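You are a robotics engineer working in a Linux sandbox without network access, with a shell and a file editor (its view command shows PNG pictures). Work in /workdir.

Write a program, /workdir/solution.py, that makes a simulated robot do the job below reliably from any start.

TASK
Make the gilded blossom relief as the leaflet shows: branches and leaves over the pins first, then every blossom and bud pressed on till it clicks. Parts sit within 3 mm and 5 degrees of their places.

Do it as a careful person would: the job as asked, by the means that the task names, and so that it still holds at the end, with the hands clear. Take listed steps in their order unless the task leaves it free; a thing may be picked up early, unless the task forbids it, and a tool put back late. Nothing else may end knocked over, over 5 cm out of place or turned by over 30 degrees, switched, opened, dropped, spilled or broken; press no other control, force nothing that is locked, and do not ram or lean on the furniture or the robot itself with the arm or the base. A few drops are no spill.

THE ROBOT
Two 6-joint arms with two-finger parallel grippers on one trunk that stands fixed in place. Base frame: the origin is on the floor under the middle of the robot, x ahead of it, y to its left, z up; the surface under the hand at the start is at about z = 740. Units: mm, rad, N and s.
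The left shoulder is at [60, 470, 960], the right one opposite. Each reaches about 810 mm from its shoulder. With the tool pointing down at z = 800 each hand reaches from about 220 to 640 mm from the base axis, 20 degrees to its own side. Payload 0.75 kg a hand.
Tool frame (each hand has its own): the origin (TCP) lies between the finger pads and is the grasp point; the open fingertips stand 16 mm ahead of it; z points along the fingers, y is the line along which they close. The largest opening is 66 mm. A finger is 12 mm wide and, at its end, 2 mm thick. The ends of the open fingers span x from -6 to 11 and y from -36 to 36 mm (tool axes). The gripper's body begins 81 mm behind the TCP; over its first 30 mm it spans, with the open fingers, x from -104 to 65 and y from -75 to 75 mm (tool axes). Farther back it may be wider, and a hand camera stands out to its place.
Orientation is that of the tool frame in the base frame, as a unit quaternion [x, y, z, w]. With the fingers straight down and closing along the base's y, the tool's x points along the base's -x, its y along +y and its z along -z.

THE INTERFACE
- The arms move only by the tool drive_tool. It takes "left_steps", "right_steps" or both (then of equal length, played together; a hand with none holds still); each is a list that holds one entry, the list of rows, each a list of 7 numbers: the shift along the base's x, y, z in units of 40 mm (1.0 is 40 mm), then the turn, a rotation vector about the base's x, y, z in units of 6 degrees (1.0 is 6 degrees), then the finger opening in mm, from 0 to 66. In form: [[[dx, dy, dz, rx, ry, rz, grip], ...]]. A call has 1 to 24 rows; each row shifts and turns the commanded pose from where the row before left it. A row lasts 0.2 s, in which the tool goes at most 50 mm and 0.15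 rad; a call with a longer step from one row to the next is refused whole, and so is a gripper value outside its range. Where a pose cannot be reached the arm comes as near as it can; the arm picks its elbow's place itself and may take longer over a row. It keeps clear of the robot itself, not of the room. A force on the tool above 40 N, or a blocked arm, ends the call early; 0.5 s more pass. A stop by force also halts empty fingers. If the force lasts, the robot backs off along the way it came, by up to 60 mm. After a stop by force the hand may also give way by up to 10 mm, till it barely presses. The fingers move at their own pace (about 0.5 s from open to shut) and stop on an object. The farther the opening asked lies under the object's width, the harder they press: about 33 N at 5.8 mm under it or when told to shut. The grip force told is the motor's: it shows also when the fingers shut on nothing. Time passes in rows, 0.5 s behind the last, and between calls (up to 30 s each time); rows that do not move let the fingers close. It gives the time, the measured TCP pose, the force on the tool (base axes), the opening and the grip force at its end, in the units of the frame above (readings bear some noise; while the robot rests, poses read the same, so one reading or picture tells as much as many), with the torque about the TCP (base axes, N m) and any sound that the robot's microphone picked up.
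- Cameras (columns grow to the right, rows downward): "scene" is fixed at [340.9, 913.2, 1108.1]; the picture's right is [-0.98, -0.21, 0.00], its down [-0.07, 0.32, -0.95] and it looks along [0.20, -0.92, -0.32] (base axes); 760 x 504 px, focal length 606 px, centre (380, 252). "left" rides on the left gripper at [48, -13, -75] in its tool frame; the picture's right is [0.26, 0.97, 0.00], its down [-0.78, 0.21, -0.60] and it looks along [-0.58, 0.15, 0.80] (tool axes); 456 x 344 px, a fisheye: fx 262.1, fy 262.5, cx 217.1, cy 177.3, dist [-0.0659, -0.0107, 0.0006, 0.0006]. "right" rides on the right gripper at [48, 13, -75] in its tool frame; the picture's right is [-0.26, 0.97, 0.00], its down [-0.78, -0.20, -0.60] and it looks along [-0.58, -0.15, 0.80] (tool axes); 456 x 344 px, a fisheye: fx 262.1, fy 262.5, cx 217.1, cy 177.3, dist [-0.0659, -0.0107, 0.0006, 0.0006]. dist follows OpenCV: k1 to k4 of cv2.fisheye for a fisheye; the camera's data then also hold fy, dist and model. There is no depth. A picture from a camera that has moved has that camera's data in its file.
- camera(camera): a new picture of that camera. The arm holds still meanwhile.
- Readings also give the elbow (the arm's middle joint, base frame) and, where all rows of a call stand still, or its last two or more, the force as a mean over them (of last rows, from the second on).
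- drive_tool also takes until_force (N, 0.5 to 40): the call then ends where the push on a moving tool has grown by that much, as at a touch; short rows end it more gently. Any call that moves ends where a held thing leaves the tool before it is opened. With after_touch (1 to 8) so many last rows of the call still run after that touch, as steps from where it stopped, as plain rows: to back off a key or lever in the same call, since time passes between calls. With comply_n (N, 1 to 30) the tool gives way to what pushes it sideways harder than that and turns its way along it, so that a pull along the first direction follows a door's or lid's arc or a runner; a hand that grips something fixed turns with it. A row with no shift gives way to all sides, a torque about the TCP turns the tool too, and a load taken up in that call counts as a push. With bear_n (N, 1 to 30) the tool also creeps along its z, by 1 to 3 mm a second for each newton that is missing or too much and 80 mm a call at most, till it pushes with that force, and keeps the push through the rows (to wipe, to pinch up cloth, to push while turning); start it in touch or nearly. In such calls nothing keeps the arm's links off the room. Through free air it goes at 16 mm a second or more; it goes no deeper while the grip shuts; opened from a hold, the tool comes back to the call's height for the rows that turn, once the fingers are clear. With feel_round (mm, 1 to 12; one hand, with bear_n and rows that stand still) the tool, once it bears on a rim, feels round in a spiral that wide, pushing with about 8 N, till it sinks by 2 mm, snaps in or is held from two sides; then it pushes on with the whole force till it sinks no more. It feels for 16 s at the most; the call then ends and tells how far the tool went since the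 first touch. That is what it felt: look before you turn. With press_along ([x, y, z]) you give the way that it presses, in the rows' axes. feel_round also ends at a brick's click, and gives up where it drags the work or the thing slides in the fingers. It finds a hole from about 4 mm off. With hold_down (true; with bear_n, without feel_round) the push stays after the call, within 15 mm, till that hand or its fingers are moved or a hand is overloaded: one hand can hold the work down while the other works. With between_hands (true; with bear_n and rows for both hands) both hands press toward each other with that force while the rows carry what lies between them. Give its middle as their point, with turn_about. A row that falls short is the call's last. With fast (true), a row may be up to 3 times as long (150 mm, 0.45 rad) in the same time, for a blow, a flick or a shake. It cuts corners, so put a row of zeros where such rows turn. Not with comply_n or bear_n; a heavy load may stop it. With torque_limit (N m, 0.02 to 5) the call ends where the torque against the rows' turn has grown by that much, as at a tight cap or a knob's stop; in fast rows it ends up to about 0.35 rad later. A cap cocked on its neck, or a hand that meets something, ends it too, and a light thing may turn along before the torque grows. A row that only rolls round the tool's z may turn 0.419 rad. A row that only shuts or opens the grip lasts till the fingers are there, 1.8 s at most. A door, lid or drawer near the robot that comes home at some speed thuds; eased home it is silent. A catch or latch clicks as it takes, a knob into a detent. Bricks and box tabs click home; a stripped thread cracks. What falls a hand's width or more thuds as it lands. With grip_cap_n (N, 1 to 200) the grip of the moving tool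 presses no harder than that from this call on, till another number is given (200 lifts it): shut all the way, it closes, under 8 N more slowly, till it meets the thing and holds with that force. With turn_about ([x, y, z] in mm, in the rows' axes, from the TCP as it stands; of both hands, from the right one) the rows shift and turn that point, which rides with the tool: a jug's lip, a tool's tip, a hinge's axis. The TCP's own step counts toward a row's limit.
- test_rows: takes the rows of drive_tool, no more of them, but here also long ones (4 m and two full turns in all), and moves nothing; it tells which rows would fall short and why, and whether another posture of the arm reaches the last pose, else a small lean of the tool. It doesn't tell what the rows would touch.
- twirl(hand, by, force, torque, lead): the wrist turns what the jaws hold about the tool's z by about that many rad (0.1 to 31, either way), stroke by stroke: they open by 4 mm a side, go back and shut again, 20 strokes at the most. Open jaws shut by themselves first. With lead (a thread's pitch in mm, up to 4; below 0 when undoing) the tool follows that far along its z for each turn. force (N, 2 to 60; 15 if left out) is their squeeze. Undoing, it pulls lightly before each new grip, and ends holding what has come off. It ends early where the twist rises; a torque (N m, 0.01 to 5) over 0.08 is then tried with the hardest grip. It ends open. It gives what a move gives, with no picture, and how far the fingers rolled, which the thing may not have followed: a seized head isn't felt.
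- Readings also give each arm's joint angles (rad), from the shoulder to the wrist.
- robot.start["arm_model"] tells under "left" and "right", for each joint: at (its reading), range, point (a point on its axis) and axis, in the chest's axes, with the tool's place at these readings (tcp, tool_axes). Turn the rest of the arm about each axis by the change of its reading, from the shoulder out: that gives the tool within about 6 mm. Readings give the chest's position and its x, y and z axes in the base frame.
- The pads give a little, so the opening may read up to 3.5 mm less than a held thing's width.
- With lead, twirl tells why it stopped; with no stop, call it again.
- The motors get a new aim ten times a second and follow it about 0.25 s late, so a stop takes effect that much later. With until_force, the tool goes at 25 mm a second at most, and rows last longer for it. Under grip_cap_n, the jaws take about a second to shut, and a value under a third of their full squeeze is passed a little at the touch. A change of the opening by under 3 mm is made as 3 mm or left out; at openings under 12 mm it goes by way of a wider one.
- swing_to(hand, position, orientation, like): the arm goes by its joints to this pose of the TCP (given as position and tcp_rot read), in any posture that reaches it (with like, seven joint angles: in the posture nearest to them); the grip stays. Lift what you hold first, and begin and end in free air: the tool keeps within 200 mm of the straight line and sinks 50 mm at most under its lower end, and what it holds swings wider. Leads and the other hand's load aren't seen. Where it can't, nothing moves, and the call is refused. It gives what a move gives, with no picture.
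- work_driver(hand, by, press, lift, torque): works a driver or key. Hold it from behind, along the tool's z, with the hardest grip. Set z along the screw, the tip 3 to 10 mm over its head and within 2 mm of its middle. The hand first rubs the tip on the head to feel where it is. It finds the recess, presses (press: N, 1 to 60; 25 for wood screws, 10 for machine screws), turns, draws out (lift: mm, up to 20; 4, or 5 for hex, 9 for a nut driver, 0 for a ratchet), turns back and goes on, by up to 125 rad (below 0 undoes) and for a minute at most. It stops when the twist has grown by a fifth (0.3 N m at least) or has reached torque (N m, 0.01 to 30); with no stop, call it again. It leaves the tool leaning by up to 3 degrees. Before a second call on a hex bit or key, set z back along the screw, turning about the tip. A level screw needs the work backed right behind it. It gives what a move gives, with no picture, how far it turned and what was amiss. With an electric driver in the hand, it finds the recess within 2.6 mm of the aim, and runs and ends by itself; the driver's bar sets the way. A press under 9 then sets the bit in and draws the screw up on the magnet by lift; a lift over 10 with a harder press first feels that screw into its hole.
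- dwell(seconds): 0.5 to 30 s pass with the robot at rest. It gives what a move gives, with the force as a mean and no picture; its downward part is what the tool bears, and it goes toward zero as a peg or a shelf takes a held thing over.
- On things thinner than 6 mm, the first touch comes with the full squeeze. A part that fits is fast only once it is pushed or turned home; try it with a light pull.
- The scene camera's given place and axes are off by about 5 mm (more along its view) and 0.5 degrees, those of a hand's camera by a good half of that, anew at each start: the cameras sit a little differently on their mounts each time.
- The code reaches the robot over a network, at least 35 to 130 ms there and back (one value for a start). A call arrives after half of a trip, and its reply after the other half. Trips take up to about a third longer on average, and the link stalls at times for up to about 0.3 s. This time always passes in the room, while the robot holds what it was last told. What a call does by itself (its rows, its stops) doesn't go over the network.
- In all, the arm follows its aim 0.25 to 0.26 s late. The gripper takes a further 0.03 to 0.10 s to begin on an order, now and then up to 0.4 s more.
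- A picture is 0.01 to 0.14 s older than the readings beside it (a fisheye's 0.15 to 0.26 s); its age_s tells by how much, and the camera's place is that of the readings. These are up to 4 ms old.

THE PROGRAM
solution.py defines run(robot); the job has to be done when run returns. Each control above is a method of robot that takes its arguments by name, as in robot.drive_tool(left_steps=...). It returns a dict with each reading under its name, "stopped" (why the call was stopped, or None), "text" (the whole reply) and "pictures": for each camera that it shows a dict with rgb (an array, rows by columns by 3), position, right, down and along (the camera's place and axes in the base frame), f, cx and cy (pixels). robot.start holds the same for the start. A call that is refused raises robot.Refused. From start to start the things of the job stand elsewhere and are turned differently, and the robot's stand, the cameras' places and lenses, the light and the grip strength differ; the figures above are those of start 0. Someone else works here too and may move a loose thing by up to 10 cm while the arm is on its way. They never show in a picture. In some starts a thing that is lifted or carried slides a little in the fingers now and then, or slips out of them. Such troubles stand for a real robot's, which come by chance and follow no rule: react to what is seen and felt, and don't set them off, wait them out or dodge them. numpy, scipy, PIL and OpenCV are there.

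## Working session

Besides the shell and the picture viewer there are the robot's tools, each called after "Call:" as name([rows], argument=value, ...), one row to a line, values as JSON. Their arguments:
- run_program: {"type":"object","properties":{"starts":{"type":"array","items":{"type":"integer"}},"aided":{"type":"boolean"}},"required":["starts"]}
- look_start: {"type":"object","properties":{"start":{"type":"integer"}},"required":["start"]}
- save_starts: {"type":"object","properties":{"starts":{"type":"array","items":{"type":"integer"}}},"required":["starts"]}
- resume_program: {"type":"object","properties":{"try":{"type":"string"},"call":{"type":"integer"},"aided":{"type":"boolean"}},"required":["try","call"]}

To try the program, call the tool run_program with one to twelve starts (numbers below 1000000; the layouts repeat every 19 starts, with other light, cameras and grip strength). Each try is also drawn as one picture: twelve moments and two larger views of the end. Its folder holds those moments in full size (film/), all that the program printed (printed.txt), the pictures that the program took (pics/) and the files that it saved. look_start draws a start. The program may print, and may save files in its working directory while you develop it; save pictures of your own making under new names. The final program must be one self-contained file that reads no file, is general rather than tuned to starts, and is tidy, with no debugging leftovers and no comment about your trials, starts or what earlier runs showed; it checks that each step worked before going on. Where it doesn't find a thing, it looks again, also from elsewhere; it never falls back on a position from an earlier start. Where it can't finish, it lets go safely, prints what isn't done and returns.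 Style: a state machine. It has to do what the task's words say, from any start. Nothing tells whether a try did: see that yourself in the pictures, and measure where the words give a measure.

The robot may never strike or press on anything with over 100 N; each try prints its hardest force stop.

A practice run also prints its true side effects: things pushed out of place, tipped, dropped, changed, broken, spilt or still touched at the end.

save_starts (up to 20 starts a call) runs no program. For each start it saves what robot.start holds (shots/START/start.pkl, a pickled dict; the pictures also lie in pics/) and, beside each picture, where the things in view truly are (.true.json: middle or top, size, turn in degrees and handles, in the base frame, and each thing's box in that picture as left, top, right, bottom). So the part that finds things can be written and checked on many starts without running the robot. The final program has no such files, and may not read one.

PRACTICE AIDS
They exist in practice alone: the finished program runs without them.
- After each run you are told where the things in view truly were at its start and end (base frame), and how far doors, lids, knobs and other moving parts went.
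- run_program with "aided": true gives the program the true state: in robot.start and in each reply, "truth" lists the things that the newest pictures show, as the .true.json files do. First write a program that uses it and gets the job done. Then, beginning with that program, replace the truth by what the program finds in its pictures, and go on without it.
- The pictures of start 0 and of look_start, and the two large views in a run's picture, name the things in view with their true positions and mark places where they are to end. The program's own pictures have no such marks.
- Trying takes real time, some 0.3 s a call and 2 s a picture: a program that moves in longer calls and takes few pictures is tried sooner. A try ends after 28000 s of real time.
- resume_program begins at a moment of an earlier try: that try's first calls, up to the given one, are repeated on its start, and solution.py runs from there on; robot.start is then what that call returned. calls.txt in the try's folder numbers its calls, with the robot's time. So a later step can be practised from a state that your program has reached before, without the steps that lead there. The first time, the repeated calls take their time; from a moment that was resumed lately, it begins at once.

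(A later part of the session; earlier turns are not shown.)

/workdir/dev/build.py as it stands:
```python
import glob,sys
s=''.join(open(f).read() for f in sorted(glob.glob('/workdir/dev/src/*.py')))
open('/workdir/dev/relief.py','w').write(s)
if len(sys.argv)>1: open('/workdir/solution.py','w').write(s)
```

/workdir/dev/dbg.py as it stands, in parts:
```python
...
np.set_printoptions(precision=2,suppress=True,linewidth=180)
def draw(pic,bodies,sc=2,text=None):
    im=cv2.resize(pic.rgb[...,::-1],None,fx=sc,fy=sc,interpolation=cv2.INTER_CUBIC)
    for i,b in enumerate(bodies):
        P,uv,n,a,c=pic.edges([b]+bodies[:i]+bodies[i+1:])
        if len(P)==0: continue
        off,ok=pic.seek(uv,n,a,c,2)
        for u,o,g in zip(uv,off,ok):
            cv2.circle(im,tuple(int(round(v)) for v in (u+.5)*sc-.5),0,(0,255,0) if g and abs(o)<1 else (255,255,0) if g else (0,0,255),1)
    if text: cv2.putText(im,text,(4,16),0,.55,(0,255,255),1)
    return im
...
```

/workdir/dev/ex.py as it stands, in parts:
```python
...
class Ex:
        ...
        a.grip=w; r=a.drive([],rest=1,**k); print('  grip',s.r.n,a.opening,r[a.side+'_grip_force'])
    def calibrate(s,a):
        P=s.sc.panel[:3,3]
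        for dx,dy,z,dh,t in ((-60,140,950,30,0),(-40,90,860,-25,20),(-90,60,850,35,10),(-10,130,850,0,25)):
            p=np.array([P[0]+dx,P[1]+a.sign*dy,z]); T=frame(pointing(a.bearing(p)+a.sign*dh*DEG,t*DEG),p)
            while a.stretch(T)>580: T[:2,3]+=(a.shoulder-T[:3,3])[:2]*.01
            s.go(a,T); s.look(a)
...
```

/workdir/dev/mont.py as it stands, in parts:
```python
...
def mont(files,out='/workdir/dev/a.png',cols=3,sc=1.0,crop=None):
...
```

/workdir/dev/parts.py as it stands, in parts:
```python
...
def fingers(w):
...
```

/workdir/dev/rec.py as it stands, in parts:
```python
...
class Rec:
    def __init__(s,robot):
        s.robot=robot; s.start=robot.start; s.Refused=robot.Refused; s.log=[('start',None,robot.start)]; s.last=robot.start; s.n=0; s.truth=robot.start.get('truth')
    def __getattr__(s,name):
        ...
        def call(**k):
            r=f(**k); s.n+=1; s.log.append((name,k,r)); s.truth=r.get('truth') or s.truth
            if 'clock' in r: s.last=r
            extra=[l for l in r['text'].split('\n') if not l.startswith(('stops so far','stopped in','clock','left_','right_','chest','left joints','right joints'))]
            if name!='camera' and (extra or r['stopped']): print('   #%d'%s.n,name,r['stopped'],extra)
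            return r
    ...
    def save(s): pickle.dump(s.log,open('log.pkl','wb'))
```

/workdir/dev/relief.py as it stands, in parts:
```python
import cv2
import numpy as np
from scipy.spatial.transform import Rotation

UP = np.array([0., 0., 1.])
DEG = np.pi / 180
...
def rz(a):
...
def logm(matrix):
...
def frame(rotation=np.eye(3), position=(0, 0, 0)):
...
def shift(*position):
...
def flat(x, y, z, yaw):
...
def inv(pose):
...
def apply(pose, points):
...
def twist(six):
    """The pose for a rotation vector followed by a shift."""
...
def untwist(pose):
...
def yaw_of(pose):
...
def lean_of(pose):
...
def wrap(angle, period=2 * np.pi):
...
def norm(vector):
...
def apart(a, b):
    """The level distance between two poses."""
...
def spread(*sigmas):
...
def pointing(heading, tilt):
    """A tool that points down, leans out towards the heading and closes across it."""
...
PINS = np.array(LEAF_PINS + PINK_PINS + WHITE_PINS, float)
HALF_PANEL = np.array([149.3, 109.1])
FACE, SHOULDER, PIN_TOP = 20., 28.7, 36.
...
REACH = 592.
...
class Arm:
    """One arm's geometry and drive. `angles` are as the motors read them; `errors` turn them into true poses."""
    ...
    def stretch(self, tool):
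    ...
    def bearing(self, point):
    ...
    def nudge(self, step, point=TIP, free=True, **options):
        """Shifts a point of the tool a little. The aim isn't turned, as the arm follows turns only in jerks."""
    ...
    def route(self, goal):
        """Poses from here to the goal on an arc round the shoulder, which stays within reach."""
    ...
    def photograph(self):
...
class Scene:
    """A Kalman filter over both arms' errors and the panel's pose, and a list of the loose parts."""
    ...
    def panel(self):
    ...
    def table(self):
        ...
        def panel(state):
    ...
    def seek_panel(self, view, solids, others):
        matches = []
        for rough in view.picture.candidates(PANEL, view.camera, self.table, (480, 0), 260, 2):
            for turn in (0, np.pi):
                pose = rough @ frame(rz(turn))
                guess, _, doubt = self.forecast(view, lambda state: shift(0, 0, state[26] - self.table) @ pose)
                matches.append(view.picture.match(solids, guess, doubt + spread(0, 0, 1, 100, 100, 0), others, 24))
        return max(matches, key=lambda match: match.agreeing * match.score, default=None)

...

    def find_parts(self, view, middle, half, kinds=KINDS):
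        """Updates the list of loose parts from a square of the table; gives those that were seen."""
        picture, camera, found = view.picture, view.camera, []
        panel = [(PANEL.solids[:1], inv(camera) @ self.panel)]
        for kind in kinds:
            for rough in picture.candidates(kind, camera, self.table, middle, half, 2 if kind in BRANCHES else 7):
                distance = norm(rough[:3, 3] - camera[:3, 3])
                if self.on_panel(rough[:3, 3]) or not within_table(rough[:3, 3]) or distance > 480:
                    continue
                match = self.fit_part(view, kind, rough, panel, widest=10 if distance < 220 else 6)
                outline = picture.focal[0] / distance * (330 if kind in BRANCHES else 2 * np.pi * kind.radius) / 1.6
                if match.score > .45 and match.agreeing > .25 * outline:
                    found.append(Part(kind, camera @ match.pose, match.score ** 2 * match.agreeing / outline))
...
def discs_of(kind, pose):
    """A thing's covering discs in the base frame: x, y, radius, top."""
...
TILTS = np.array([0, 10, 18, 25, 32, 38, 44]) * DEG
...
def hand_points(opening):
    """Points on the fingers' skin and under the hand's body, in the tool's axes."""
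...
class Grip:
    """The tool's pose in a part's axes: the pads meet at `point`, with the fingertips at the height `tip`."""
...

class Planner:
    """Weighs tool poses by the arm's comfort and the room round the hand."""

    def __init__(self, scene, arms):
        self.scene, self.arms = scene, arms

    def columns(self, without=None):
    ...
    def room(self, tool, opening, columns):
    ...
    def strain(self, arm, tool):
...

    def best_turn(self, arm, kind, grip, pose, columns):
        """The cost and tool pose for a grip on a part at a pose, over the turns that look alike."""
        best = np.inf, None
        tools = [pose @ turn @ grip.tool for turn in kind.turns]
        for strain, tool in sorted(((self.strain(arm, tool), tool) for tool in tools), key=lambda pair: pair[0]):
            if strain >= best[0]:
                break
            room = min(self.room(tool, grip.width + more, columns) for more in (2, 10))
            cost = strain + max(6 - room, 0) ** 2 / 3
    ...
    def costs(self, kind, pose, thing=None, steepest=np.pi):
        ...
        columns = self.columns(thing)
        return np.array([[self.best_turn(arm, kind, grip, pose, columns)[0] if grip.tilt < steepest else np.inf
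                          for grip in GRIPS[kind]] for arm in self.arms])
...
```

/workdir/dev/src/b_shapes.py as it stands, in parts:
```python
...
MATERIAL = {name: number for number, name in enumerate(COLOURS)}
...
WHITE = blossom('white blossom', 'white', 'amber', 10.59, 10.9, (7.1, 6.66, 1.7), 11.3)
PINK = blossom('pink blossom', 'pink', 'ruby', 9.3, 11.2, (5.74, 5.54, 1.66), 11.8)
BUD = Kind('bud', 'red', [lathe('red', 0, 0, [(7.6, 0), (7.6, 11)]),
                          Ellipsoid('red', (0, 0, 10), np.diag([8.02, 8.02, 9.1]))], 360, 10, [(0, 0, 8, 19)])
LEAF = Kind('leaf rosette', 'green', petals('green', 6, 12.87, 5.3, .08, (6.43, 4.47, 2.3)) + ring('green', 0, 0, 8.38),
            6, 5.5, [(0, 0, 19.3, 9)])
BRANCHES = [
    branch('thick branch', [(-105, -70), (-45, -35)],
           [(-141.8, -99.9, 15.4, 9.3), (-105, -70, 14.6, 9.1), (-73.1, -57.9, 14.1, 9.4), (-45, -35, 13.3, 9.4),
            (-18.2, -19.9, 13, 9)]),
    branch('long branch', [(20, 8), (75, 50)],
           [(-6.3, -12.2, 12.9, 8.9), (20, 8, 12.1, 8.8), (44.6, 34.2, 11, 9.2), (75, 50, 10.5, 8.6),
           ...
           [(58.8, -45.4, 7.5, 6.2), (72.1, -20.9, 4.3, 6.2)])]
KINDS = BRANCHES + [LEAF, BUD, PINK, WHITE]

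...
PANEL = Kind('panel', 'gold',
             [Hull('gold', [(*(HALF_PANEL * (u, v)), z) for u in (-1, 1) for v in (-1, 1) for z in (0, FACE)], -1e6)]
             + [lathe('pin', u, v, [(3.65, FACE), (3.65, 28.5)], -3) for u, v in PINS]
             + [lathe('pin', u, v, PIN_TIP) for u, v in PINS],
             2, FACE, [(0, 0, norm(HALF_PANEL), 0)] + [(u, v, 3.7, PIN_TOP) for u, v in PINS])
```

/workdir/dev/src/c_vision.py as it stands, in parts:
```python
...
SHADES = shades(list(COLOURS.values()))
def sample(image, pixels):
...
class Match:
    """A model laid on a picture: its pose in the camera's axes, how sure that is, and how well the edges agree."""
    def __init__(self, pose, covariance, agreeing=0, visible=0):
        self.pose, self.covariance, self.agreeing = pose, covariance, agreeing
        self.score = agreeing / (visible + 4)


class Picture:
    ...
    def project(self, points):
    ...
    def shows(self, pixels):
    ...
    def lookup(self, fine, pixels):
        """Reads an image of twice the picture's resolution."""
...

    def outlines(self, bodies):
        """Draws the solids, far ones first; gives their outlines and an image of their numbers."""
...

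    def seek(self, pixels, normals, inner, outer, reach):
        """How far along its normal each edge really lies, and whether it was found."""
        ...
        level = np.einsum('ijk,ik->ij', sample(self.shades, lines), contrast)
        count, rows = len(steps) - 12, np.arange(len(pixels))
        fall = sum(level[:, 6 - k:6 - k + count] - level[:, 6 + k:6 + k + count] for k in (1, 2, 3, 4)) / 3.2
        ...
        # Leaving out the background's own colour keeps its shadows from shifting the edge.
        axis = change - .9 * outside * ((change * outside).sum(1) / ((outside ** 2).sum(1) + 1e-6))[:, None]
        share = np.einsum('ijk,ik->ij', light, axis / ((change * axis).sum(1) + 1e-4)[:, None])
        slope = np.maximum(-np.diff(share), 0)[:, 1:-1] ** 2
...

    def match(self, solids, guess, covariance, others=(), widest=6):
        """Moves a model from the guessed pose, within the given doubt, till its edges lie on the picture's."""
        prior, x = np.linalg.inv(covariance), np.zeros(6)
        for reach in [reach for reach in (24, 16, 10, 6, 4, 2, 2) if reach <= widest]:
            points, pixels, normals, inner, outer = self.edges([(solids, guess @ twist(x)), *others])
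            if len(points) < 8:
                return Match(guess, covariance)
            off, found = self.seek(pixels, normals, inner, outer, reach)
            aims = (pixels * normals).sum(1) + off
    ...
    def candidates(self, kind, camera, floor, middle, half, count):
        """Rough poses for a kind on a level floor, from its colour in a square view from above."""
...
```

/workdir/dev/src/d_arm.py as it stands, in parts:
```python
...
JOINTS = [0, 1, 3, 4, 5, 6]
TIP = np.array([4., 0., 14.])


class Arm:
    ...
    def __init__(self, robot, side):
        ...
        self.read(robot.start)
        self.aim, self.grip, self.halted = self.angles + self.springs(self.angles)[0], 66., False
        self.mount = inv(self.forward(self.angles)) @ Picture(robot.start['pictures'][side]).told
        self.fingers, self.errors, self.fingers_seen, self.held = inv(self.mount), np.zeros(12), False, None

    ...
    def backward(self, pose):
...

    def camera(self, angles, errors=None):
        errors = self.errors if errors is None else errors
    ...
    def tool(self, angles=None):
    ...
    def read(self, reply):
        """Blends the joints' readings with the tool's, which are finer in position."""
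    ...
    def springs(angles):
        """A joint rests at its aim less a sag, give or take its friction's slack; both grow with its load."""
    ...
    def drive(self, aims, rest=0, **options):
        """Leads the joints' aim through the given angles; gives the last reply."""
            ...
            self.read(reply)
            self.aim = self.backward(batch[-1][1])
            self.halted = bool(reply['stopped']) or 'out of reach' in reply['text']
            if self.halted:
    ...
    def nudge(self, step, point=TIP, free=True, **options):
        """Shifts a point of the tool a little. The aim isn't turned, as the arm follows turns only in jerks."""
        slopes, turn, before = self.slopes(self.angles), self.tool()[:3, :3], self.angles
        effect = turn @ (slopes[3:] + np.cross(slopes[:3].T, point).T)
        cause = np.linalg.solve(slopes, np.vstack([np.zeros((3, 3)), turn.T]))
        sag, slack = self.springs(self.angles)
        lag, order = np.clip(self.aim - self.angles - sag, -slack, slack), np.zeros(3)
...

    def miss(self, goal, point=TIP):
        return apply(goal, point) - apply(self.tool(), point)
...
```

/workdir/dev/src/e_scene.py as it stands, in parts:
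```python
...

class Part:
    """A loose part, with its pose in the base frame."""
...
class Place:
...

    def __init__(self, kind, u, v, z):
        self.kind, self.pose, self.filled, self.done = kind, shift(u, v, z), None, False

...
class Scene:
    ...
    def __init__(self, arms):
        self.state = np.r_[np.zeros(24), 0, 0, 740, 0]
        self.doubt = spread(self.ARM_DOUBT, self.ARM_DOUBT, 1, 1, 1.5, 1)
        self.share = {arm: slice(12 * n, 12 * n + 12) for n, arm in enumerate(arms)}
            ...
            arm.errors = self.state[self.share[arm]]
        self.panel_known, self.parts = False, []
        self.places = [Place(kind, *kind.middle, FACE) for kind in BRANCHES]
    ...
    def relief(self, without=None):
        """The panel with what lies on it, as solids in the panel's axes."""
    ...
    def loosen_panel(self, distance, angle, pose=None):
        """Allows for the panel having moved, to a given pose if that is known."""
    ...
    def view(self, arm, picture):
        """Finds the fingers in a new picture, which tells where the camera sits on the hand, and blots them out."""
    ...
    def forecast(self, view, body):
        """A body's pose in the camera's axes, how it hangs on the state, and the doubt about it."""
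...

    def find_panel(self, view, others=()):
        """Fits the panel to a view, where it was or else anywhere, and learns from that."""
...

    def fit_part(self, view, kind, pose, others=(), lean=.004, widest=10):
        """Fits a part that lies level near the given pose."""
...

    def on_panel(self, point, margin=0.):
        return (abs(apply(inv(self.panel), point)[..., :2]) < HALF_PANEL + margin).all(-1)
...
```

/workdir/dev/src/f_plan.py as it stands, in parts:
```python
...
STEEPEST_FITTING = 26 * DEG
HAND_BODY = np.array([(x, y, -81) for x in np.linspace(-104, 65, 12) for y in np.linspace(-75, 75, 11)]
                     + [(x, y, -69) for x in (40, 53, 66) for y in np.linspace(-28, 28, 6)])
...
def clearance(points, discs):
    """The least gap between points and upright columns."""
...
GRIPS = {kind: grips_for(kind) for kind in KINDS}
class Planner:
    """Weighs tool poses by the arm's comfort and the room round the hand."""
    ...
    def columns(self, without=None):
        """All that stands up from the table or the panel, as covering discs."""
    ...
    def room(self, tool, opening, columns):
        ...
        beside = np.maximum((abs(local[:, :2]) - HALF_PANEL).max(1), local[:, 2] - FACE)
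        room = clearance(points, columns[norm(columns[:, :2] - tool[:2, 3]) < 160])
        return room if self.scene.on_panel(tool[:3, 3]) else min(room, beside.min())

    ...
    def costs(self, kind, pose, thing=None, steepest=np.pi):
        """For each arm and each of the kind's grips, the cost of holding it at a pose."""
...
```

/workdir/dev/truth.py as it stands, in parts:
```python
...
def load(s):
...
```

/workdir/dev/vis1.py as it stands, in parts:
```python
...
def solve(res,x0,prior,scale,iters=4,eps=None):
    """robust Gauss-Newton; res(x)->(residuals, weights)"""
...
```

View /workdir/dev/a.png

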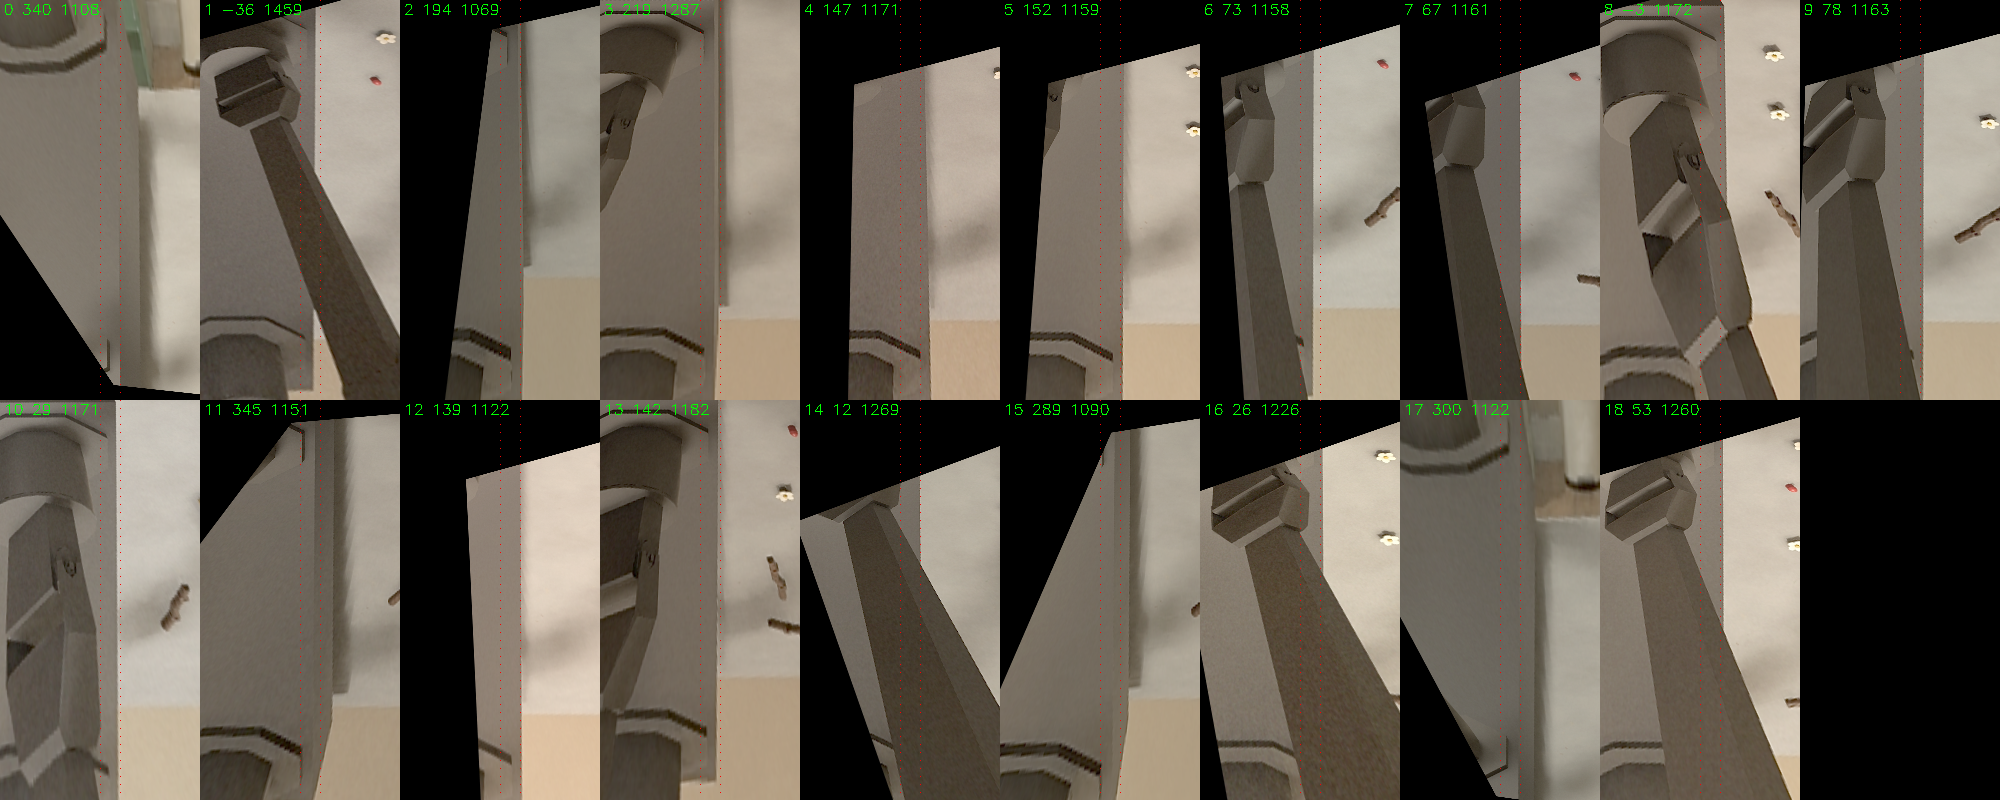

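```bash
cd /workdir/dev
python3 - <<'E'
import re
def sub(f,a,b):
    s=open(f).read(); assert s.count(a)==1,(f,a,s.count(a)); open(f,'w').write(s.replace(a,b))
f='src/f_plan.py'
sub(f,'''HAND_BODY =''','''STAND_FRONT, STAND_TOP = 182., 833.
HAND_BODY =''')
sub(f,'''        room = clearance(points, columns[norm(columns[:, :2] - tool[:2, 3]) < 160])
''','''        room = min(clearance(points, columns[norm(columns[:, :2] - tool[:2, 3]) < 160]),
                   np.maximum(points[:, 0] - STAND_FRONT, points[:, 2] - STAND_TOP).min() - 3)
''')
E
python3 build.py; cat > t5.py <<'E'
from truth import *
r,arms,sc=load(0); pl=Planner(sc,arms); sc.parts=[]
for x,y,a in ((340,-25,0),(350,-25,0),(360,-25,0),(375,-25,0),(390,-25,0),(355,-50,0),(355,0,0),(355,20,0),(355,-25,10),(355,-25,-10),(325,-25,0)):
    sc.state[24:]=x,y,740,-np.pi/2+a*DEG; o=[]
    for q in sc.places: q.filled=None
    for n,q in enumerate(sc.places):
        if n==7:
            for p in sc.places: p.filled=p.pose
        c=pl.costs(q.kind,sc.panel@q.pose,q,STEEPEST_FITTING)[int(n>=7)]+[g.cost for g in GRIPS[q.kind]]; q.filled=q.pose
        o.append('%3.0f/%-2d'%(c.min(),np.degrees(GRIPS[q.kind][c.argmin()].tilt)+.5))
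    print(x,y,a,'\t',*o)
E
python3 t5.py
```

```text
340 -25 0 	   0/0    3/25   2/0    2/18   2/18   7/25   0/0    5/18   4/0    4/0    6/25   3/18   1/0    0/10   1/0    3/18   7/25   1/10   0/0    1/0 
350 -25 0 	   0/0    3/25   2/0    2/18   2/18   8/25   0/0    5/18   4/0    4/0    7/25   3/25   1/0    0/10   1/0    3/18   7/25   1/10   0/0    1/0 
360 -25 0 	   0/0    3/25   2/0    2/18   2/18   9/25   0/0    5/18   4/0    4/0    8/25   3/25   1/0    1/10   1/0    3/18   8/25   1/10   0/0    1/0 
375 -25 0 	   0/0    4/25   2/0    3/18   3/18  10/25   0/0    5/18   4/0    4/10   9/25   4/25   1/10   1/18   1/0    4/25   8/25   2/10   0/0    1/0 
390 -25 0 	   0/0    5/25   2/10   3/25   3/25  16/25   0/0    6/25   4/0    4/10 inf/0    4/25   1/10   1/18   1/0    4/25  10/25   2/18   0/0    1/0 
355 -50 0 	   0/0    5/25   2/0    3/25   3/25  17/25   0/0    4/10   4/0    4/0    4/25   2/18   1/0    0/10   1/0    2/18   6/25   1/0    0/0    1/0 
355 0 0 	   0/0    2/18   2/0    2/10   1/10   5/25   0/0    6/18   4/0    4/10 inf/0    5/25   1/10   1/18   1/0    5/25  10/25   2/18   0/0    1/0 
355 20 0 	   0/0    2/18   2/0    1/10   1/10   3/25   0/0    6/25   4/0    4/10 inf/0    7/25   2/10   2/18   1/0    7/25  12/25   4/18   0/0    1/10
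355 -25 10 	   1/0    4/25   2/0    2/18   2/18  12/25   0/0    5/18   4/0    4/0    7/25   2/18   1/0    1/18   1/0    3/18   7/25   1/10   0/0    1/0 
355 -25 -10 	   0/0    3/25   2/0    2/18   2/18   6/25   0/0    5/18   4/0    4/10   8/25   4/25   1/0    0/10   0/0    4/25   7/25   1/10   0/0    1/0 
325 -25 0 	   0/0    3/25   2/0    2/10   1/18   7/25   0/0    4/10   4/0    4/0    5/25   2/18   1/0    0/10   1/0    2/18   6/25   1/10   0/0    1/0 
```

```bash
cd /workdir/dev; cat > ed.py <<'E'
def sub(f,a,b):
    f='/workdir/dev/src/'+f; s=open(f).read(); assert s.count(a)==1,(f,a,s.count(a)); open(f,'w').write(s.replace(a,b))
def between(f,a,b,new):
    """replace from marker a up to (not including) marker b"""
    f='/workdir/dev/src/'+f; s=open(f).read(); assert s.count(a)==1,(f,a,s.count(a)); i=s.index(a); j=s.index(b,i+1) if b else len(s); open(f,'w').write(s[:i]+new+s[j:])
E
python3 - <<'E'
from ed import *
f='c_vision.py'
between(f,'    def outlines(self, bodies):','    def seek(self','''    def outlines(self, bodies, own=False):
        """For each solid in front of the camera: its distance, `own`, its material, its rim and the rim's pixels."""
        found = []
        for solids, pose in bodies:
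            eye = inv(pose)[:3, 3]
            for solid in solids:
                middle = apply(pose, solid.middle)
                if middle[2] + solid.radius < .5 * norm(middle):
                    continue
                rim = solid.rim(eye)
                rim = np.vstack([rim, rim[:1]])
                rays = (rim - eye) / norm(rim - eye)[:, None]
                way = np.r_[0, np.cumsum(norm(np.diff(rays, axis=0)) + 1e-9)] * self.focal[0]
                steps = np.linspace(0, way[-1], max(12, int(way[-1] / (5 if solid.radius > 100 else 1.6))), False)
                rim = np.stack([np.interp(steps, way, column) for column in rim.T], 1)
                found.append((norm(middle) - solid.front, own, MATERIAL[solid.colour], rim,
                              self.project(apply(pose, rim))))
        return found

    def paint(self, outlines):
        """An image of the outlines' numbers, from 1 on."""
        numbers = np.zeros(self.hidden.shape, np.uint16)
        for number, outline in enumerate(outlines):
            cv2.fillPoly(numbers, [np.round((outline[4] * 2 + .5) * 16).astype(np.int32)], number + 1, shift=4)
        return numbers

    def hide(self, body, margin):
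        disc = cv2.getStructuringElement(cv2.MORPH_ELLIPSE, (4 * margin + 1,) * 2)
        self.hidden |= cv2.dilate(self.paint(self.outlines([body])), disc) > 0

    def edges(self, body, others):
        """A body's visible edge points among other outlines, their pixels and normals, and both sides' materials."""
        found = sorted(self.outlines([body], True) + others, key=lambda outline: -outline[0])
        numbers = self.paint(found)
        materials = np.array([MATERIAL['table']] + [outline[2] for outline in found])
        parts = [(np.zeros((0, 3)), np.zeros((0, 2)), np.zeros((0, 2)), np.zeros(0, int))]
        for number, (_, own, _, rim, pixels) in enumerate(found):
            if own:
                normals = (np.roll(pixels, -1, 0) - np.roll(pixels, 1, 0))[:, ::-1] * (1, -1)
                normals *= np.sign((normals * (pixels - pixels.mean(0))).sum()) / (norm(normals)[:, None] + 1e-9)
                parts.append((rim, pixels, normals, np.full(len(rim), number + 1)))
        points, pixels, normals, own = map(np.concatenate, zip(*parts))
        deep, within, beyond, far = (self.lookup(numbers, pixels + off * normals) for off in (-2.2, -1, 1.2, 2.6))
        inner, outer = materials[own], materials[beyond]
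        keep = ((materials[deep] == inner) & (materials[within] == inner) & (beyond < own) & (outer != inner)
                & (materials[far] == outer) & self.shows(pixels)
                & ((inner != MATERIAL['finger']) | (points[:, 2] > -22)))
        return points[keep], pixels[keep], normals[keep], inner[keep], outer[keep]

''')
between(f,'    def seek(self','        count, rows =','''    def seek(self, pixels, normals, inner, outer, reach, shaded=False):
        """How far along its normal each edge really lies, and whether it was found.

        In the fingers' shade the materials don't tell an edge's contrast, so it is measured."""
        steps = np.arange(-reach - 3, reach + 3.01, .5)
        lines = pixels[:, None] + steps[None, :, None] * normals[:, None]
        seen = sample(self.shades, lines)
        contrast = seen[:, :4].mean(1) - seen[:, -4:].mean(1) if shaded else SHADES[inner] - SHADES[outer]
        contrast /= np.maximum((contrast ** 2).sum(1), .05)[:, None]
        level = np.einsum('ijk,ik->ij', seen, contrast)
''')
sub(f,'''        axis = change - .9 * outside * ((change * outside).sum(1) / ((outside ** 2).sum(1) + 1e-6))[:, None]
''','''        alike = outside * ((change * outside).sum(1) / ((outside ** 2).sum(1) + 1e-6))[:, None]
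        axis = change if shaded else change - .9 * alike
''')
sub(f,'others=(), widest=6):','others=(), widest=6, shaded=False):')
sub(f,'prior, x = np.linalg.inv(covariance), np.zeros(6)','prior, x, others = np.linalg.inv(covariance), np.zeros(6), self.outlines(others)')
sub(f,'self.edges([(solids, guess @ twist(x)), *others])','self.edges((solids, guess @ twist(x)), others)')
sub(f,'self.seek(pixels, normals, inner, outer, reach)','self.seek(pixels, normals, inner, outer, reach, shaded)')
sub(f,'''        self.score = agreeing / (visible + 4)
''','''        self.score = agreeing / (visible + 4)
        self.merit = agreeing * self.score
''')

f='d_arm.py'
sub(f,'''TIP = np.array([4., 0., 14.])
''','''STIFFNESS = np.array([43, 265, 227, 10, 37, 10]) * 1e3
TIP = np.array([4., 0., 14.])
OPEN = 66.
''')
sub(f,'''        self.aim, self.grip, self.halted = self.angles + self.springs(self.angles)[0], 66., False
''','''        self.aim, self.grip = self.angles + self.springs(self.angles)[0], OPEN
        self.halted, self.clicked, self.parked = False, False, False
''')
sub(f,'''self.fingers, self.errors, self.fingers_seen, self.held = inv(self.mount), np.zeros(12), False, None''','''self.fingers, self.errors, self.fingers_seen = inv(self.mount), np.zeros(12), False''')
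sub(f,'''    def camera(self, angles, errors=None):''','''    def shifts(self, point):
        """How a point of the tool shifts, in the base's axes, with each joint."""
        slopes = self.slopes(self.angles)
        return self.tool()[:3, :3] @ (slopes[3:] + np.cross(slopes[:3].T, point).T)

    def camera(self, angles, errors=None):''')
sub(f,'''            self.aim = self.backward(batch[-1][1])
''','''            self.aim, self.parked = self.backward(batch[-1][1]), False
            self.clicked |= 'snap' in reply['text']
''')
sub(f,'''        slopes, turn, before = self.slopes(self.angles), self.tool()[:3, :3], self.angles
        effect = turn @ (slopes[3:] + np.cross(slopes[:3].T, point).T)
        cause = np.linalg.solve(slopes, np.vstack([np.zeros((3, 3)), turn.T]))
''','''        effect, before = self.shifts(point), self.angles
        cause = np.linalg.solve(self.slopes(before), np.vstack([np.zeros((3, 3)), self.tool()[:3, :3].T]))
''')
sub(f,'''    def miss(self, goal''','''    def press(self, force, point=TIP):
        """Winds the joints up so that a point of the tool pushes straight down; a force of 0 unwinds them."""
        windup = -force * self.shifts(point)[2] / STIFFNESS
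        sag, slack = self.springs(self.angles)
        aim = self.angles + sag + windup + np.clip(windup, -slack, slack)
        self.drive([(self.aim + aim) / 2, aim], 1)

    def set_grip(self, opening):
        self.grip = min(opening, OPEN)
        self.drive([], 1)

    def miss(self, goal''')

f='e_scene.py'
between(f,'    def find_panel(self','    def fit_part(','''    def settle_waists(self):
        """Takes the waists' errors as known, since one arm's views can't tell them from the panel's pose."""
        for k in (0, 12):
            self.doubt -= np.outer(self.doubt[k], self.doubt[k]) / (self.doubt[k, k] + 1e-9)
        self.creep = .7, .003

    def find_panel(self, view, others=(), anywhere=True):
        """Fits the panel to a view, where it was or else anywhere, and learns from that."""
        self.loosen_panel(*self.creep)
        solids = self.relief()
        match = self.fit_panel(view, self.panel, solids, others) if self.panel_known else Match(None, None)
        if match.score < .75 and anywhere:
            poses = view.picture.candidates(PANEL, view.camera, self.table, (450, 0), 280, 2)
            poses = [pose @ turn for pose in poses for turn in PANEL.turns] + [self.panel] * self.panel_known
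            best = max((self.fit_panel(view, pose, solids, others, 50) for pose in poses),
                       key=lambda rival: rival.merit, default=match)
            if best.merit > max(1.3 * match.merit, 45) and best.score > .55:
                match, self.panel_known = best, True
                self.loosen_panel(50, .5, view.camera @ match.pose)
        if match.score < .5 or match.agreeing < 30:
            return False
        before = self.state.copy()
        for _ in range(2):
            guess, slopes, doubt = self.forecast(view, lambda state: flat(*state[self.PANEL_AT]))
            gain = self.doubt @ slopes.T @ np.linalg.inv(doubt)
            self.state[:] = before + gain @ (untwist(inv(guess) @ match.pose) + slopes @ (self.state - before))
        self.doubt -= gain @ (doubt - match.covariance) @ gain.T
        self.doubt = (self.doubt + self.doubt.T) / 2
        view.panel = view.camera @ match.pose
        return True

    def fit_panel(self, view, pose, solids, others, slack=0):
        """Fits the panel near a pose; the slack is in mm, on top of the filter's doubt."""
        offset = inv(self.panel) @ pose
        guess, _, doubt = self.forecast(view, lambda state: flat(*state[self.PANEL_AT]) @ offset)
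        doubt += spread(0, 0, slack / 100, slack, slack, 0)
        pixels = 3 * view.picture.focal[0] * np.sqrt(np.trace(doubt[3:, 3:]) + 1e4 * doubt[2, 2]) / norm(guess[:3, 3])
        return view.picture.match(solids, guess, doubt, others, max(6, pixels))

''')
sub(f,'''self.panel_known, self.parts = False, []''','''self.panel_known, self.creep, self.parts = False, (0, 0), []''')
sub(f,'''np.r_[np.zeros(24), 0, 0, 740, 0]''','''np.r_[np.zeros(24), 520, 0, 740, 0]''')
sub(f,'''self.ARM_DOUBT, 1, 1, 1.5, 1)''','''self.ARM_DOUBT, 1, 1, 1.5, .01)''')
sub(f,'''    def on_panel(self''','''    def fit_held(self, view, kind, held):
        """Fits a part between the fingers, near its last pose in the tool's axes or, if it has slid, farther off."""
        def fit(tool_twist, slack, widest):
            guess = view.arm.fingers @ shift(middle) @ twist(np.array(tool_twist, float)) @ shift(-middle) @ held
            doubt = spread(np.array([.03, .03, 1e-3 if kind is BUD else .03, 1.5, 1.5, 1.5]) * slack)
            return view.picture.match(kind.solids, guess, doubt, behind, widest, shaded=True)

        middle = apply(held, [0, 0, kind.level]) if kind not in BRANCHES else TIP
        behind = [(self.relief(), inv(view.camera) @ self.panel)]
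        match = fit([0] * 6, 1, 6)
        if match.score < .75:
            rivals = [fit([0, lean, turn, x, 0, z], 3, 10) for lean, turn, x, z in SLIDES]
            match = max([match] + rivals, key=lambda rival: rival.merit)
        return match

    def on_panel(self''')
sub(f,'''class Part:''','''SLIDES = np.vstack([np.zeros(4), np.diag([.25, .2, 4, 4]), -np.diag([.25, .2, 4, 4])])


class Part:''')
sub(f,'''    def __init__(self, kind, u, v, z):
        self.kind, self.pose, self.filled, self.done = kind, shift(u, v, z), None, False''','''    def __init__(self, kind, u, v, z):
        self.kind, self.pose, self.filled, self.clicked, self.tries = kind, shift(u, v, z), None, False, 0''')
f='b_shapes.py'
sub(f,'''KINDS = BRANCHES + [LEAF, BUD, PINK, WHITE]''','''CLICKING = [BUD, PINK, WHITE]
KINDS = BRANCHES + [LEAF] + CLICKING''')
E
sed -i 's/pic.edges(\[b\]+bodies\[:i\]+bodies\[i+1:\])/pic.edges(b,pic.outlines(bodies[:i]+bodies[i+1:]))/; s/def draw(pic,bodies,sc=2,text=None)/def draw(pic,bodies,sc=2,text=None,shaded=False)/; s/pic.seek(uv,n,a,c,2)/pic.seek(uv,n,a,c,2,shaded)/' dbg.py; python3 build.py; python3 -c "import relief"
```

```text
(no output)
```

```bash
cd /workdir/dev; python3 - <<'E'
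from ed import *
f='f_plan.py'
sub(f,'''class Planner:
    """Weighs tool poses by the arm's comfort and the room round the hand."""

    def __init__(self, scene, arms):
        self.scene, self.arms = scene, arms
''','''class Errand:
    """An arm takes a part with a grip, to its place or else to a free spot on the table."""

    def __init__(self, arm, part, grip, place=None, spot=None):
        self.arm, self.part, self.grip, self.place, self.spot = arm, part, grip, place, spot
        self.kind = part.kind


class Stroke:
    """An arm leads a point of the panel along a line: a pin between the fingers, or the near edge before them."""

    def __init__(self, arm, tool, handle, move, panel, pinched):
        self.arm, self.tool, self.handle, self.move, self.pinched = arm, inv(panel) @ tool, handle, move, pinched
        self.poses = slid(panel, handle, move)


def slid(panel, handle, move):
    """The panel's poses while one point of it is led along a straight line."""
    poses = [panel]
    for _ in range(10):
        lever, step = poses[-1][:2, :2] @ handle, move[:2] / 10
        turn = (lever[0] * step[1] - lever[1] * step[0]) / (100 ** 2 + lever @ lever)
        poses.append(shift(*(step - turn * np.array([-lever[1], lever[0]])), 0) @ poses[-1] @ frame(rz(turn)))
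    return poses


def distance_left(panel, goal):
    return np.hypot(apart(panel, goal), 90 * wrap(yaw_of(panel) - yaw_of(goal)))


def way_between(a, b):
    return [shift((b - a)[:3, 3] * share) @ a @ frame(rz(yaw_of(inv(a) @ b) * share)) for share in np.linspace(0, 1, 8)]


def gap_to_panel(discs, poses):
    points = np.c_[discs[:, :2], np.zeros(len(discs))]
    return min((norm(np.maximum(abs(apply(inv(pose), points)[:, :2]) - HALF_PANEL, 0)) - discs[:, 2]).min()
               for pose in poses)


def gap_to_stand(points):
    return np.maximum(points[:, 0] - STAND_FRONT, points[:, 2] - STAND_TOP).min()


class Planner:
    """Weighs tool poses by the arm's comfort and the room round the hand."""

    def __init__(self, scene, arms):
        self.scene, self.arms = scene, arms
        self.chance = np.random.default_rng(0)
''')
sub(f,'''        room = min(clearance(points, columns[norm(columns[:, :2] - tool[:2, 3]) < 160]),
                   np.maximum(points[:, 0] - STAND_FRONT, points[:, 2] - STAND_TOP).min() - 3)
''','''        room = min(clearance(points, columns[norm(columns[:, :2] - tool[:2, 3]) < 160]), gap_to_stand(points))
''')
sub(f,'182., 833.','185., 836.')
sub(f,'''    def best_turn(self, arm, kind, grip, pose, columns):
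        """The cost and tool pose for a grip on a part at a pose, over the turns that look alike."""
        best = np.inf, None
        tools = [pose @ turn @ grip.tool for turn in kind.turns]
''','''    def best_turn(self, arm, kind, hold, width, pose, columns):
        """The cost and tool pose for a hold on a part at a pose, over the turns that look alike."""
        best = np.inf, None
        tools = [pose @ turn @ hold for turn in kind.turns]
''')
sub(f,'grip.width + more, columns','width + more, columns')
between(f,'        return np.array([[self.best_turn(',None,'''        return np.array([[self.best_turn(arm, kind, grip.tool, grip.width, pose, columns)[0]
                          if grip.tilt < steepest else np.inf for grip in GRIPS[kind]] for arm in self.arms])

    def taking(self, part, setbacks=0):
        """The costs of taking a part; after setbacks they are shuffled a little, so that other grips get a turn."""
        own = [grip.cost + self.chance.uniform(0, 2 * setbacks) for grip in GRIPS[part.kind]]
        return self.costs(part.kind, part.pose, part) + own

    def errand(self, part, costs, **goal):
        arm, grip = np.unravel_index(costs.argmin(), costs.shape)
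        return Errand(self.arms[arm], part, GRIPS[part.kind][grip], **goal)

    def fitting(self, places, setbacks):
        """The next errand for places of one kind: straight to a place if one grip will do, else by way of the table."""
        kind = places[0].kind
        parts = [part for part in self.scene.parts if part.kind is kind]
        if not parts:
            return None
        takes = np.array([self.taking(part, setbacks) for part in parts])
        puts = np.array([self.costs(kind, self.scene.panel @ place.pose, place, STEEPEST_FITTING) for place in places])
        totals = takes[:, None] + puts[None]
        least = np.minimum(totals.min((2, 3)), 1e4)
        i, j = min(zip(*linear_sum_assignment(least)), key=lambda pair: least[pair])
        if least[i, j] < 1e4:
            return self.errand(parts[i], totals[i, j], place=places[j])
        i = takes.min((1, 2)).argmin()
        return self.detour(parts[i], takes[i], puts.min(0), [self.scene.panel])

    def detour(self, part, take, put, panel_poses):
        """An errand to a spot from which the part can be taken again with one of the grips that `put` allows."""
        if take.min() == np.inf or put.min() == np.inf:
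            return None
        first, second = (self.arms[costs.min(1).argmin()] for costs in (take, put + .01 * np.minimum(take, 50)))
        for spot in islice(self.free_spots(part, first, second, panel_poses), 30):
            there = self.costs(part.kind, spot, part)
            if (take + there).min() < take.min() + 20 and (put + there).min() < put.min() + 20:
                return self.errand(part, take + there, spot=spot)
        return None

    def free_spots(self, part, first, second, panel_poses):
        """Poses on the table with room round them, those that suit both arms first."""
        def trouble(point):
            reaches = np.array([norm((point - arm.shoulder)[:2]) for arm in (first, second)])
            return (((reaches - 450) / 60) ** 2).sum() + norm(point - part.pose[:3, 3]) / 100

        columns = self.columns(part)
        points = [np.array([x, y, self.scene.table]) for x in range(260, 590, 25) for y in range(-575, 600, 25)]
        for point in sorted(points, key=trouble):
            swing = first.bearing(point) - first.bearing(part.pose[:3, 3])
            for turn in (0, .9, -.9) if part.kind in BRANCHES else (0,):
                spot = flat(*point, yaw_of(part.pose) + swing + turn)
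                discs = discs_of(part.kind, spot)
                gaps = norm(discs[:, None, :2] - columns[None, :, :2]) - discs[:, None, 2] - columns[None, :, 2]
                if gaps.min() > 30 and gap_to_panel(discs, panel_poses) > 45 and discs[:, 0].min() > 225:
                    yield spot

    def clearing(self, panel_poses, setbacks):
        """The parts that lie in the panel's way, and an errand that takes one of them aside."""
        parts = [part for part in self.scene.parts if not self.scene.on_panel(part.pose[:3, 3])
                 and gap_to_panel(discs_of(part.kind, part.pose), panel_poses) < 20]
        for part in parts:
            gentle = np.array([[0 if grip.tilt < STEEPEST_FITTING else np.inf for grip in GRIPS[part.kind]]] * 2)
            errand = self.detour(part, self.taking(part, setbacks), gentle, panel_poses)
            if errand:
                return parts, errand
        return parts, None

    def pull(self, goal):
        """The stroke on a pin that brings the panel nearest to a pose."""
        panel, ways = self.scene.panel, []
        for pin in PINS:
            covers = [place.kind for place in self.scene.places if place.filled is not None
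                      and norm(place.kind.holes + place.pose[:2, 3] - pin).min() < 1]
            if not any(kind in CLICKING for kind in covers):
                ways += [(pin, move, apply(panel, [*pin, 30.5 if covers else 22]))
                         for move in fan(apply(goal, [*pin, 0]) - apply(panel, [*pin, 0]), 110)]
        return self.best_stroke(ways, goal, True)

    def push(self, goal):
        """The stroke on the near edge that brings the panel nearest to a pose."""
        panel = self.scene.panel
        ways = [(np.array([u, -HALF_PANEL[1]]), move, apply(panel, [u, -HALF_PANEL[1] - PUSH_GAP - 6, 10]))
                for u in range(-120, 121, 15) for move in fan((goal - panel)[:3, 3], 80)
                if move @ panel[:3, 1] > .9 * norm(move)]
        return self.best_stroke(ways, goal, False)

    def best_stroke(self, ways, goal, pinched):
        """Ways are a handle, its move and where the fingertips start. The fingers close along the move, if they can."""
        panel, columns, best, least = self.scene.panel, self.columns(), None, np.inf
        lefts = [distance_left(slid(panel, handle, move)[-1], goal) for handle, move, _ in ways]
        for left, (handle, move, start) in sorted(zip(lefts, ways), key=lambda pair: pair[0]):
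            if left > min(least, distance_left(panel, goal) - 6):
                break
            along = np.arctan2(move[1], move[0]) if pinched else yaw_of(panel) + np.pi / 2
            for arm, side, skew, tilt in product(self.arms, (1, -1), (0, .4, -.4)[:1 + 2 * pinched], TILTS[:5]):
                grip = Grip(start + 3 * UP, along + side * np.pi / 2 + skew, tilt, start[2], 0, 20 * skew ** 2)
                tools, opening = [grip.tool, shift(move) @ grip.tool], PIN_OPENING * pinched
                cost = left + 2 * (grip.cost + sum(self.strain(arm, tool) for tool in tools))
                if (cost < least and self.room(grip.tool, opening, columns) > .5
                        and gap_to_stand(apply(tools[1], hand_points(opening))) > 8):
                    best, least = Stroke(arm, grip.tool, handle, move, panel, pinched), cost
        return best


def fan(move, longest):
    """Level moves about a wanted one."""
    move = move * (1, 1, 0)
    return [rz(turn) @ move * min(share, longest / (norm(move) + 1e-6))
            for turn in (0, .15, -.15, .3, -.3) for share in {1, 1 if norm(move) > longest else .7}]
''')
sub(f,'''STAND_FRONT,''','''PIN_OPENING, PUSH_GAP = 24, 7
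STAND_FRONT,''')
sub('a_geometry.py','''import cv2
import numpy as np
''','''from itertools import islice, product

import cv2
import numpy as np
from scipy.optimize import linear_sum_assignment
''')
E
cat > src/g_job.py <<'E'


# ---------------------------------------------------------------- the job

WORK_POSE = 360, -32, -np.pi / 2
CLEAR = 68.
MOST_SETBACKS = 10
STEPS = [BRANCHES, [LEAF], [WHITE, PINK, BUD]]
FIRST_VIEWS = [(370, 300), (560, 300), (480, 480), (340, 110)]
MORE_VIEWS = [(660, 200), (640, 420), (330, 480), (480, 200), (600, 40), (260, 250), (450, 600), (440, 370)]


class Dropped(Exception):
    """The part has left the fingers."""


class Job:
    """A state machine: each method from `calibrate` on is a state and returns the next one."""

    def __init__(self, robot):
        self.arms = [Arm(robot, side) for side in ('left', 'right')]
        self.scene = Scene(self.arms)
        self.planner = Planner(self.scene, self.arms)
        self.arm = self.errand = self.stroke = self.home = self.trouble = None
        self.held = None    # the part's pose in the tool's axes
        self.panel = None   # the panel's pose as the working hand saw it last
        self.seat = None    # the held part's goal in the panel's axes
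        self.step, self.setbacks, self.misses = 0, 0, 0

    def run(self):
        state = self.calibrate
        while state:
            try:
                state = state()
            except Dropped:
                state = self.recover

    # -------- moving and looking

    def use(self, arm):
        for other in self.arms:
            if other is not arm:
                self.park(other)
        self.arm = arm

    def park(self, arm):
        if not arm.parked:
            self.arm, point = arm, (300, 560 * arm.sign, 960)
            self.travel(frame(pointing(arm.bearing(point), 0), point))
            arm.parked = True

    def check_hold(self):
        if self.held is not None and self.arm.opening < 3:
            raise Dropped

    def rise(self, height):
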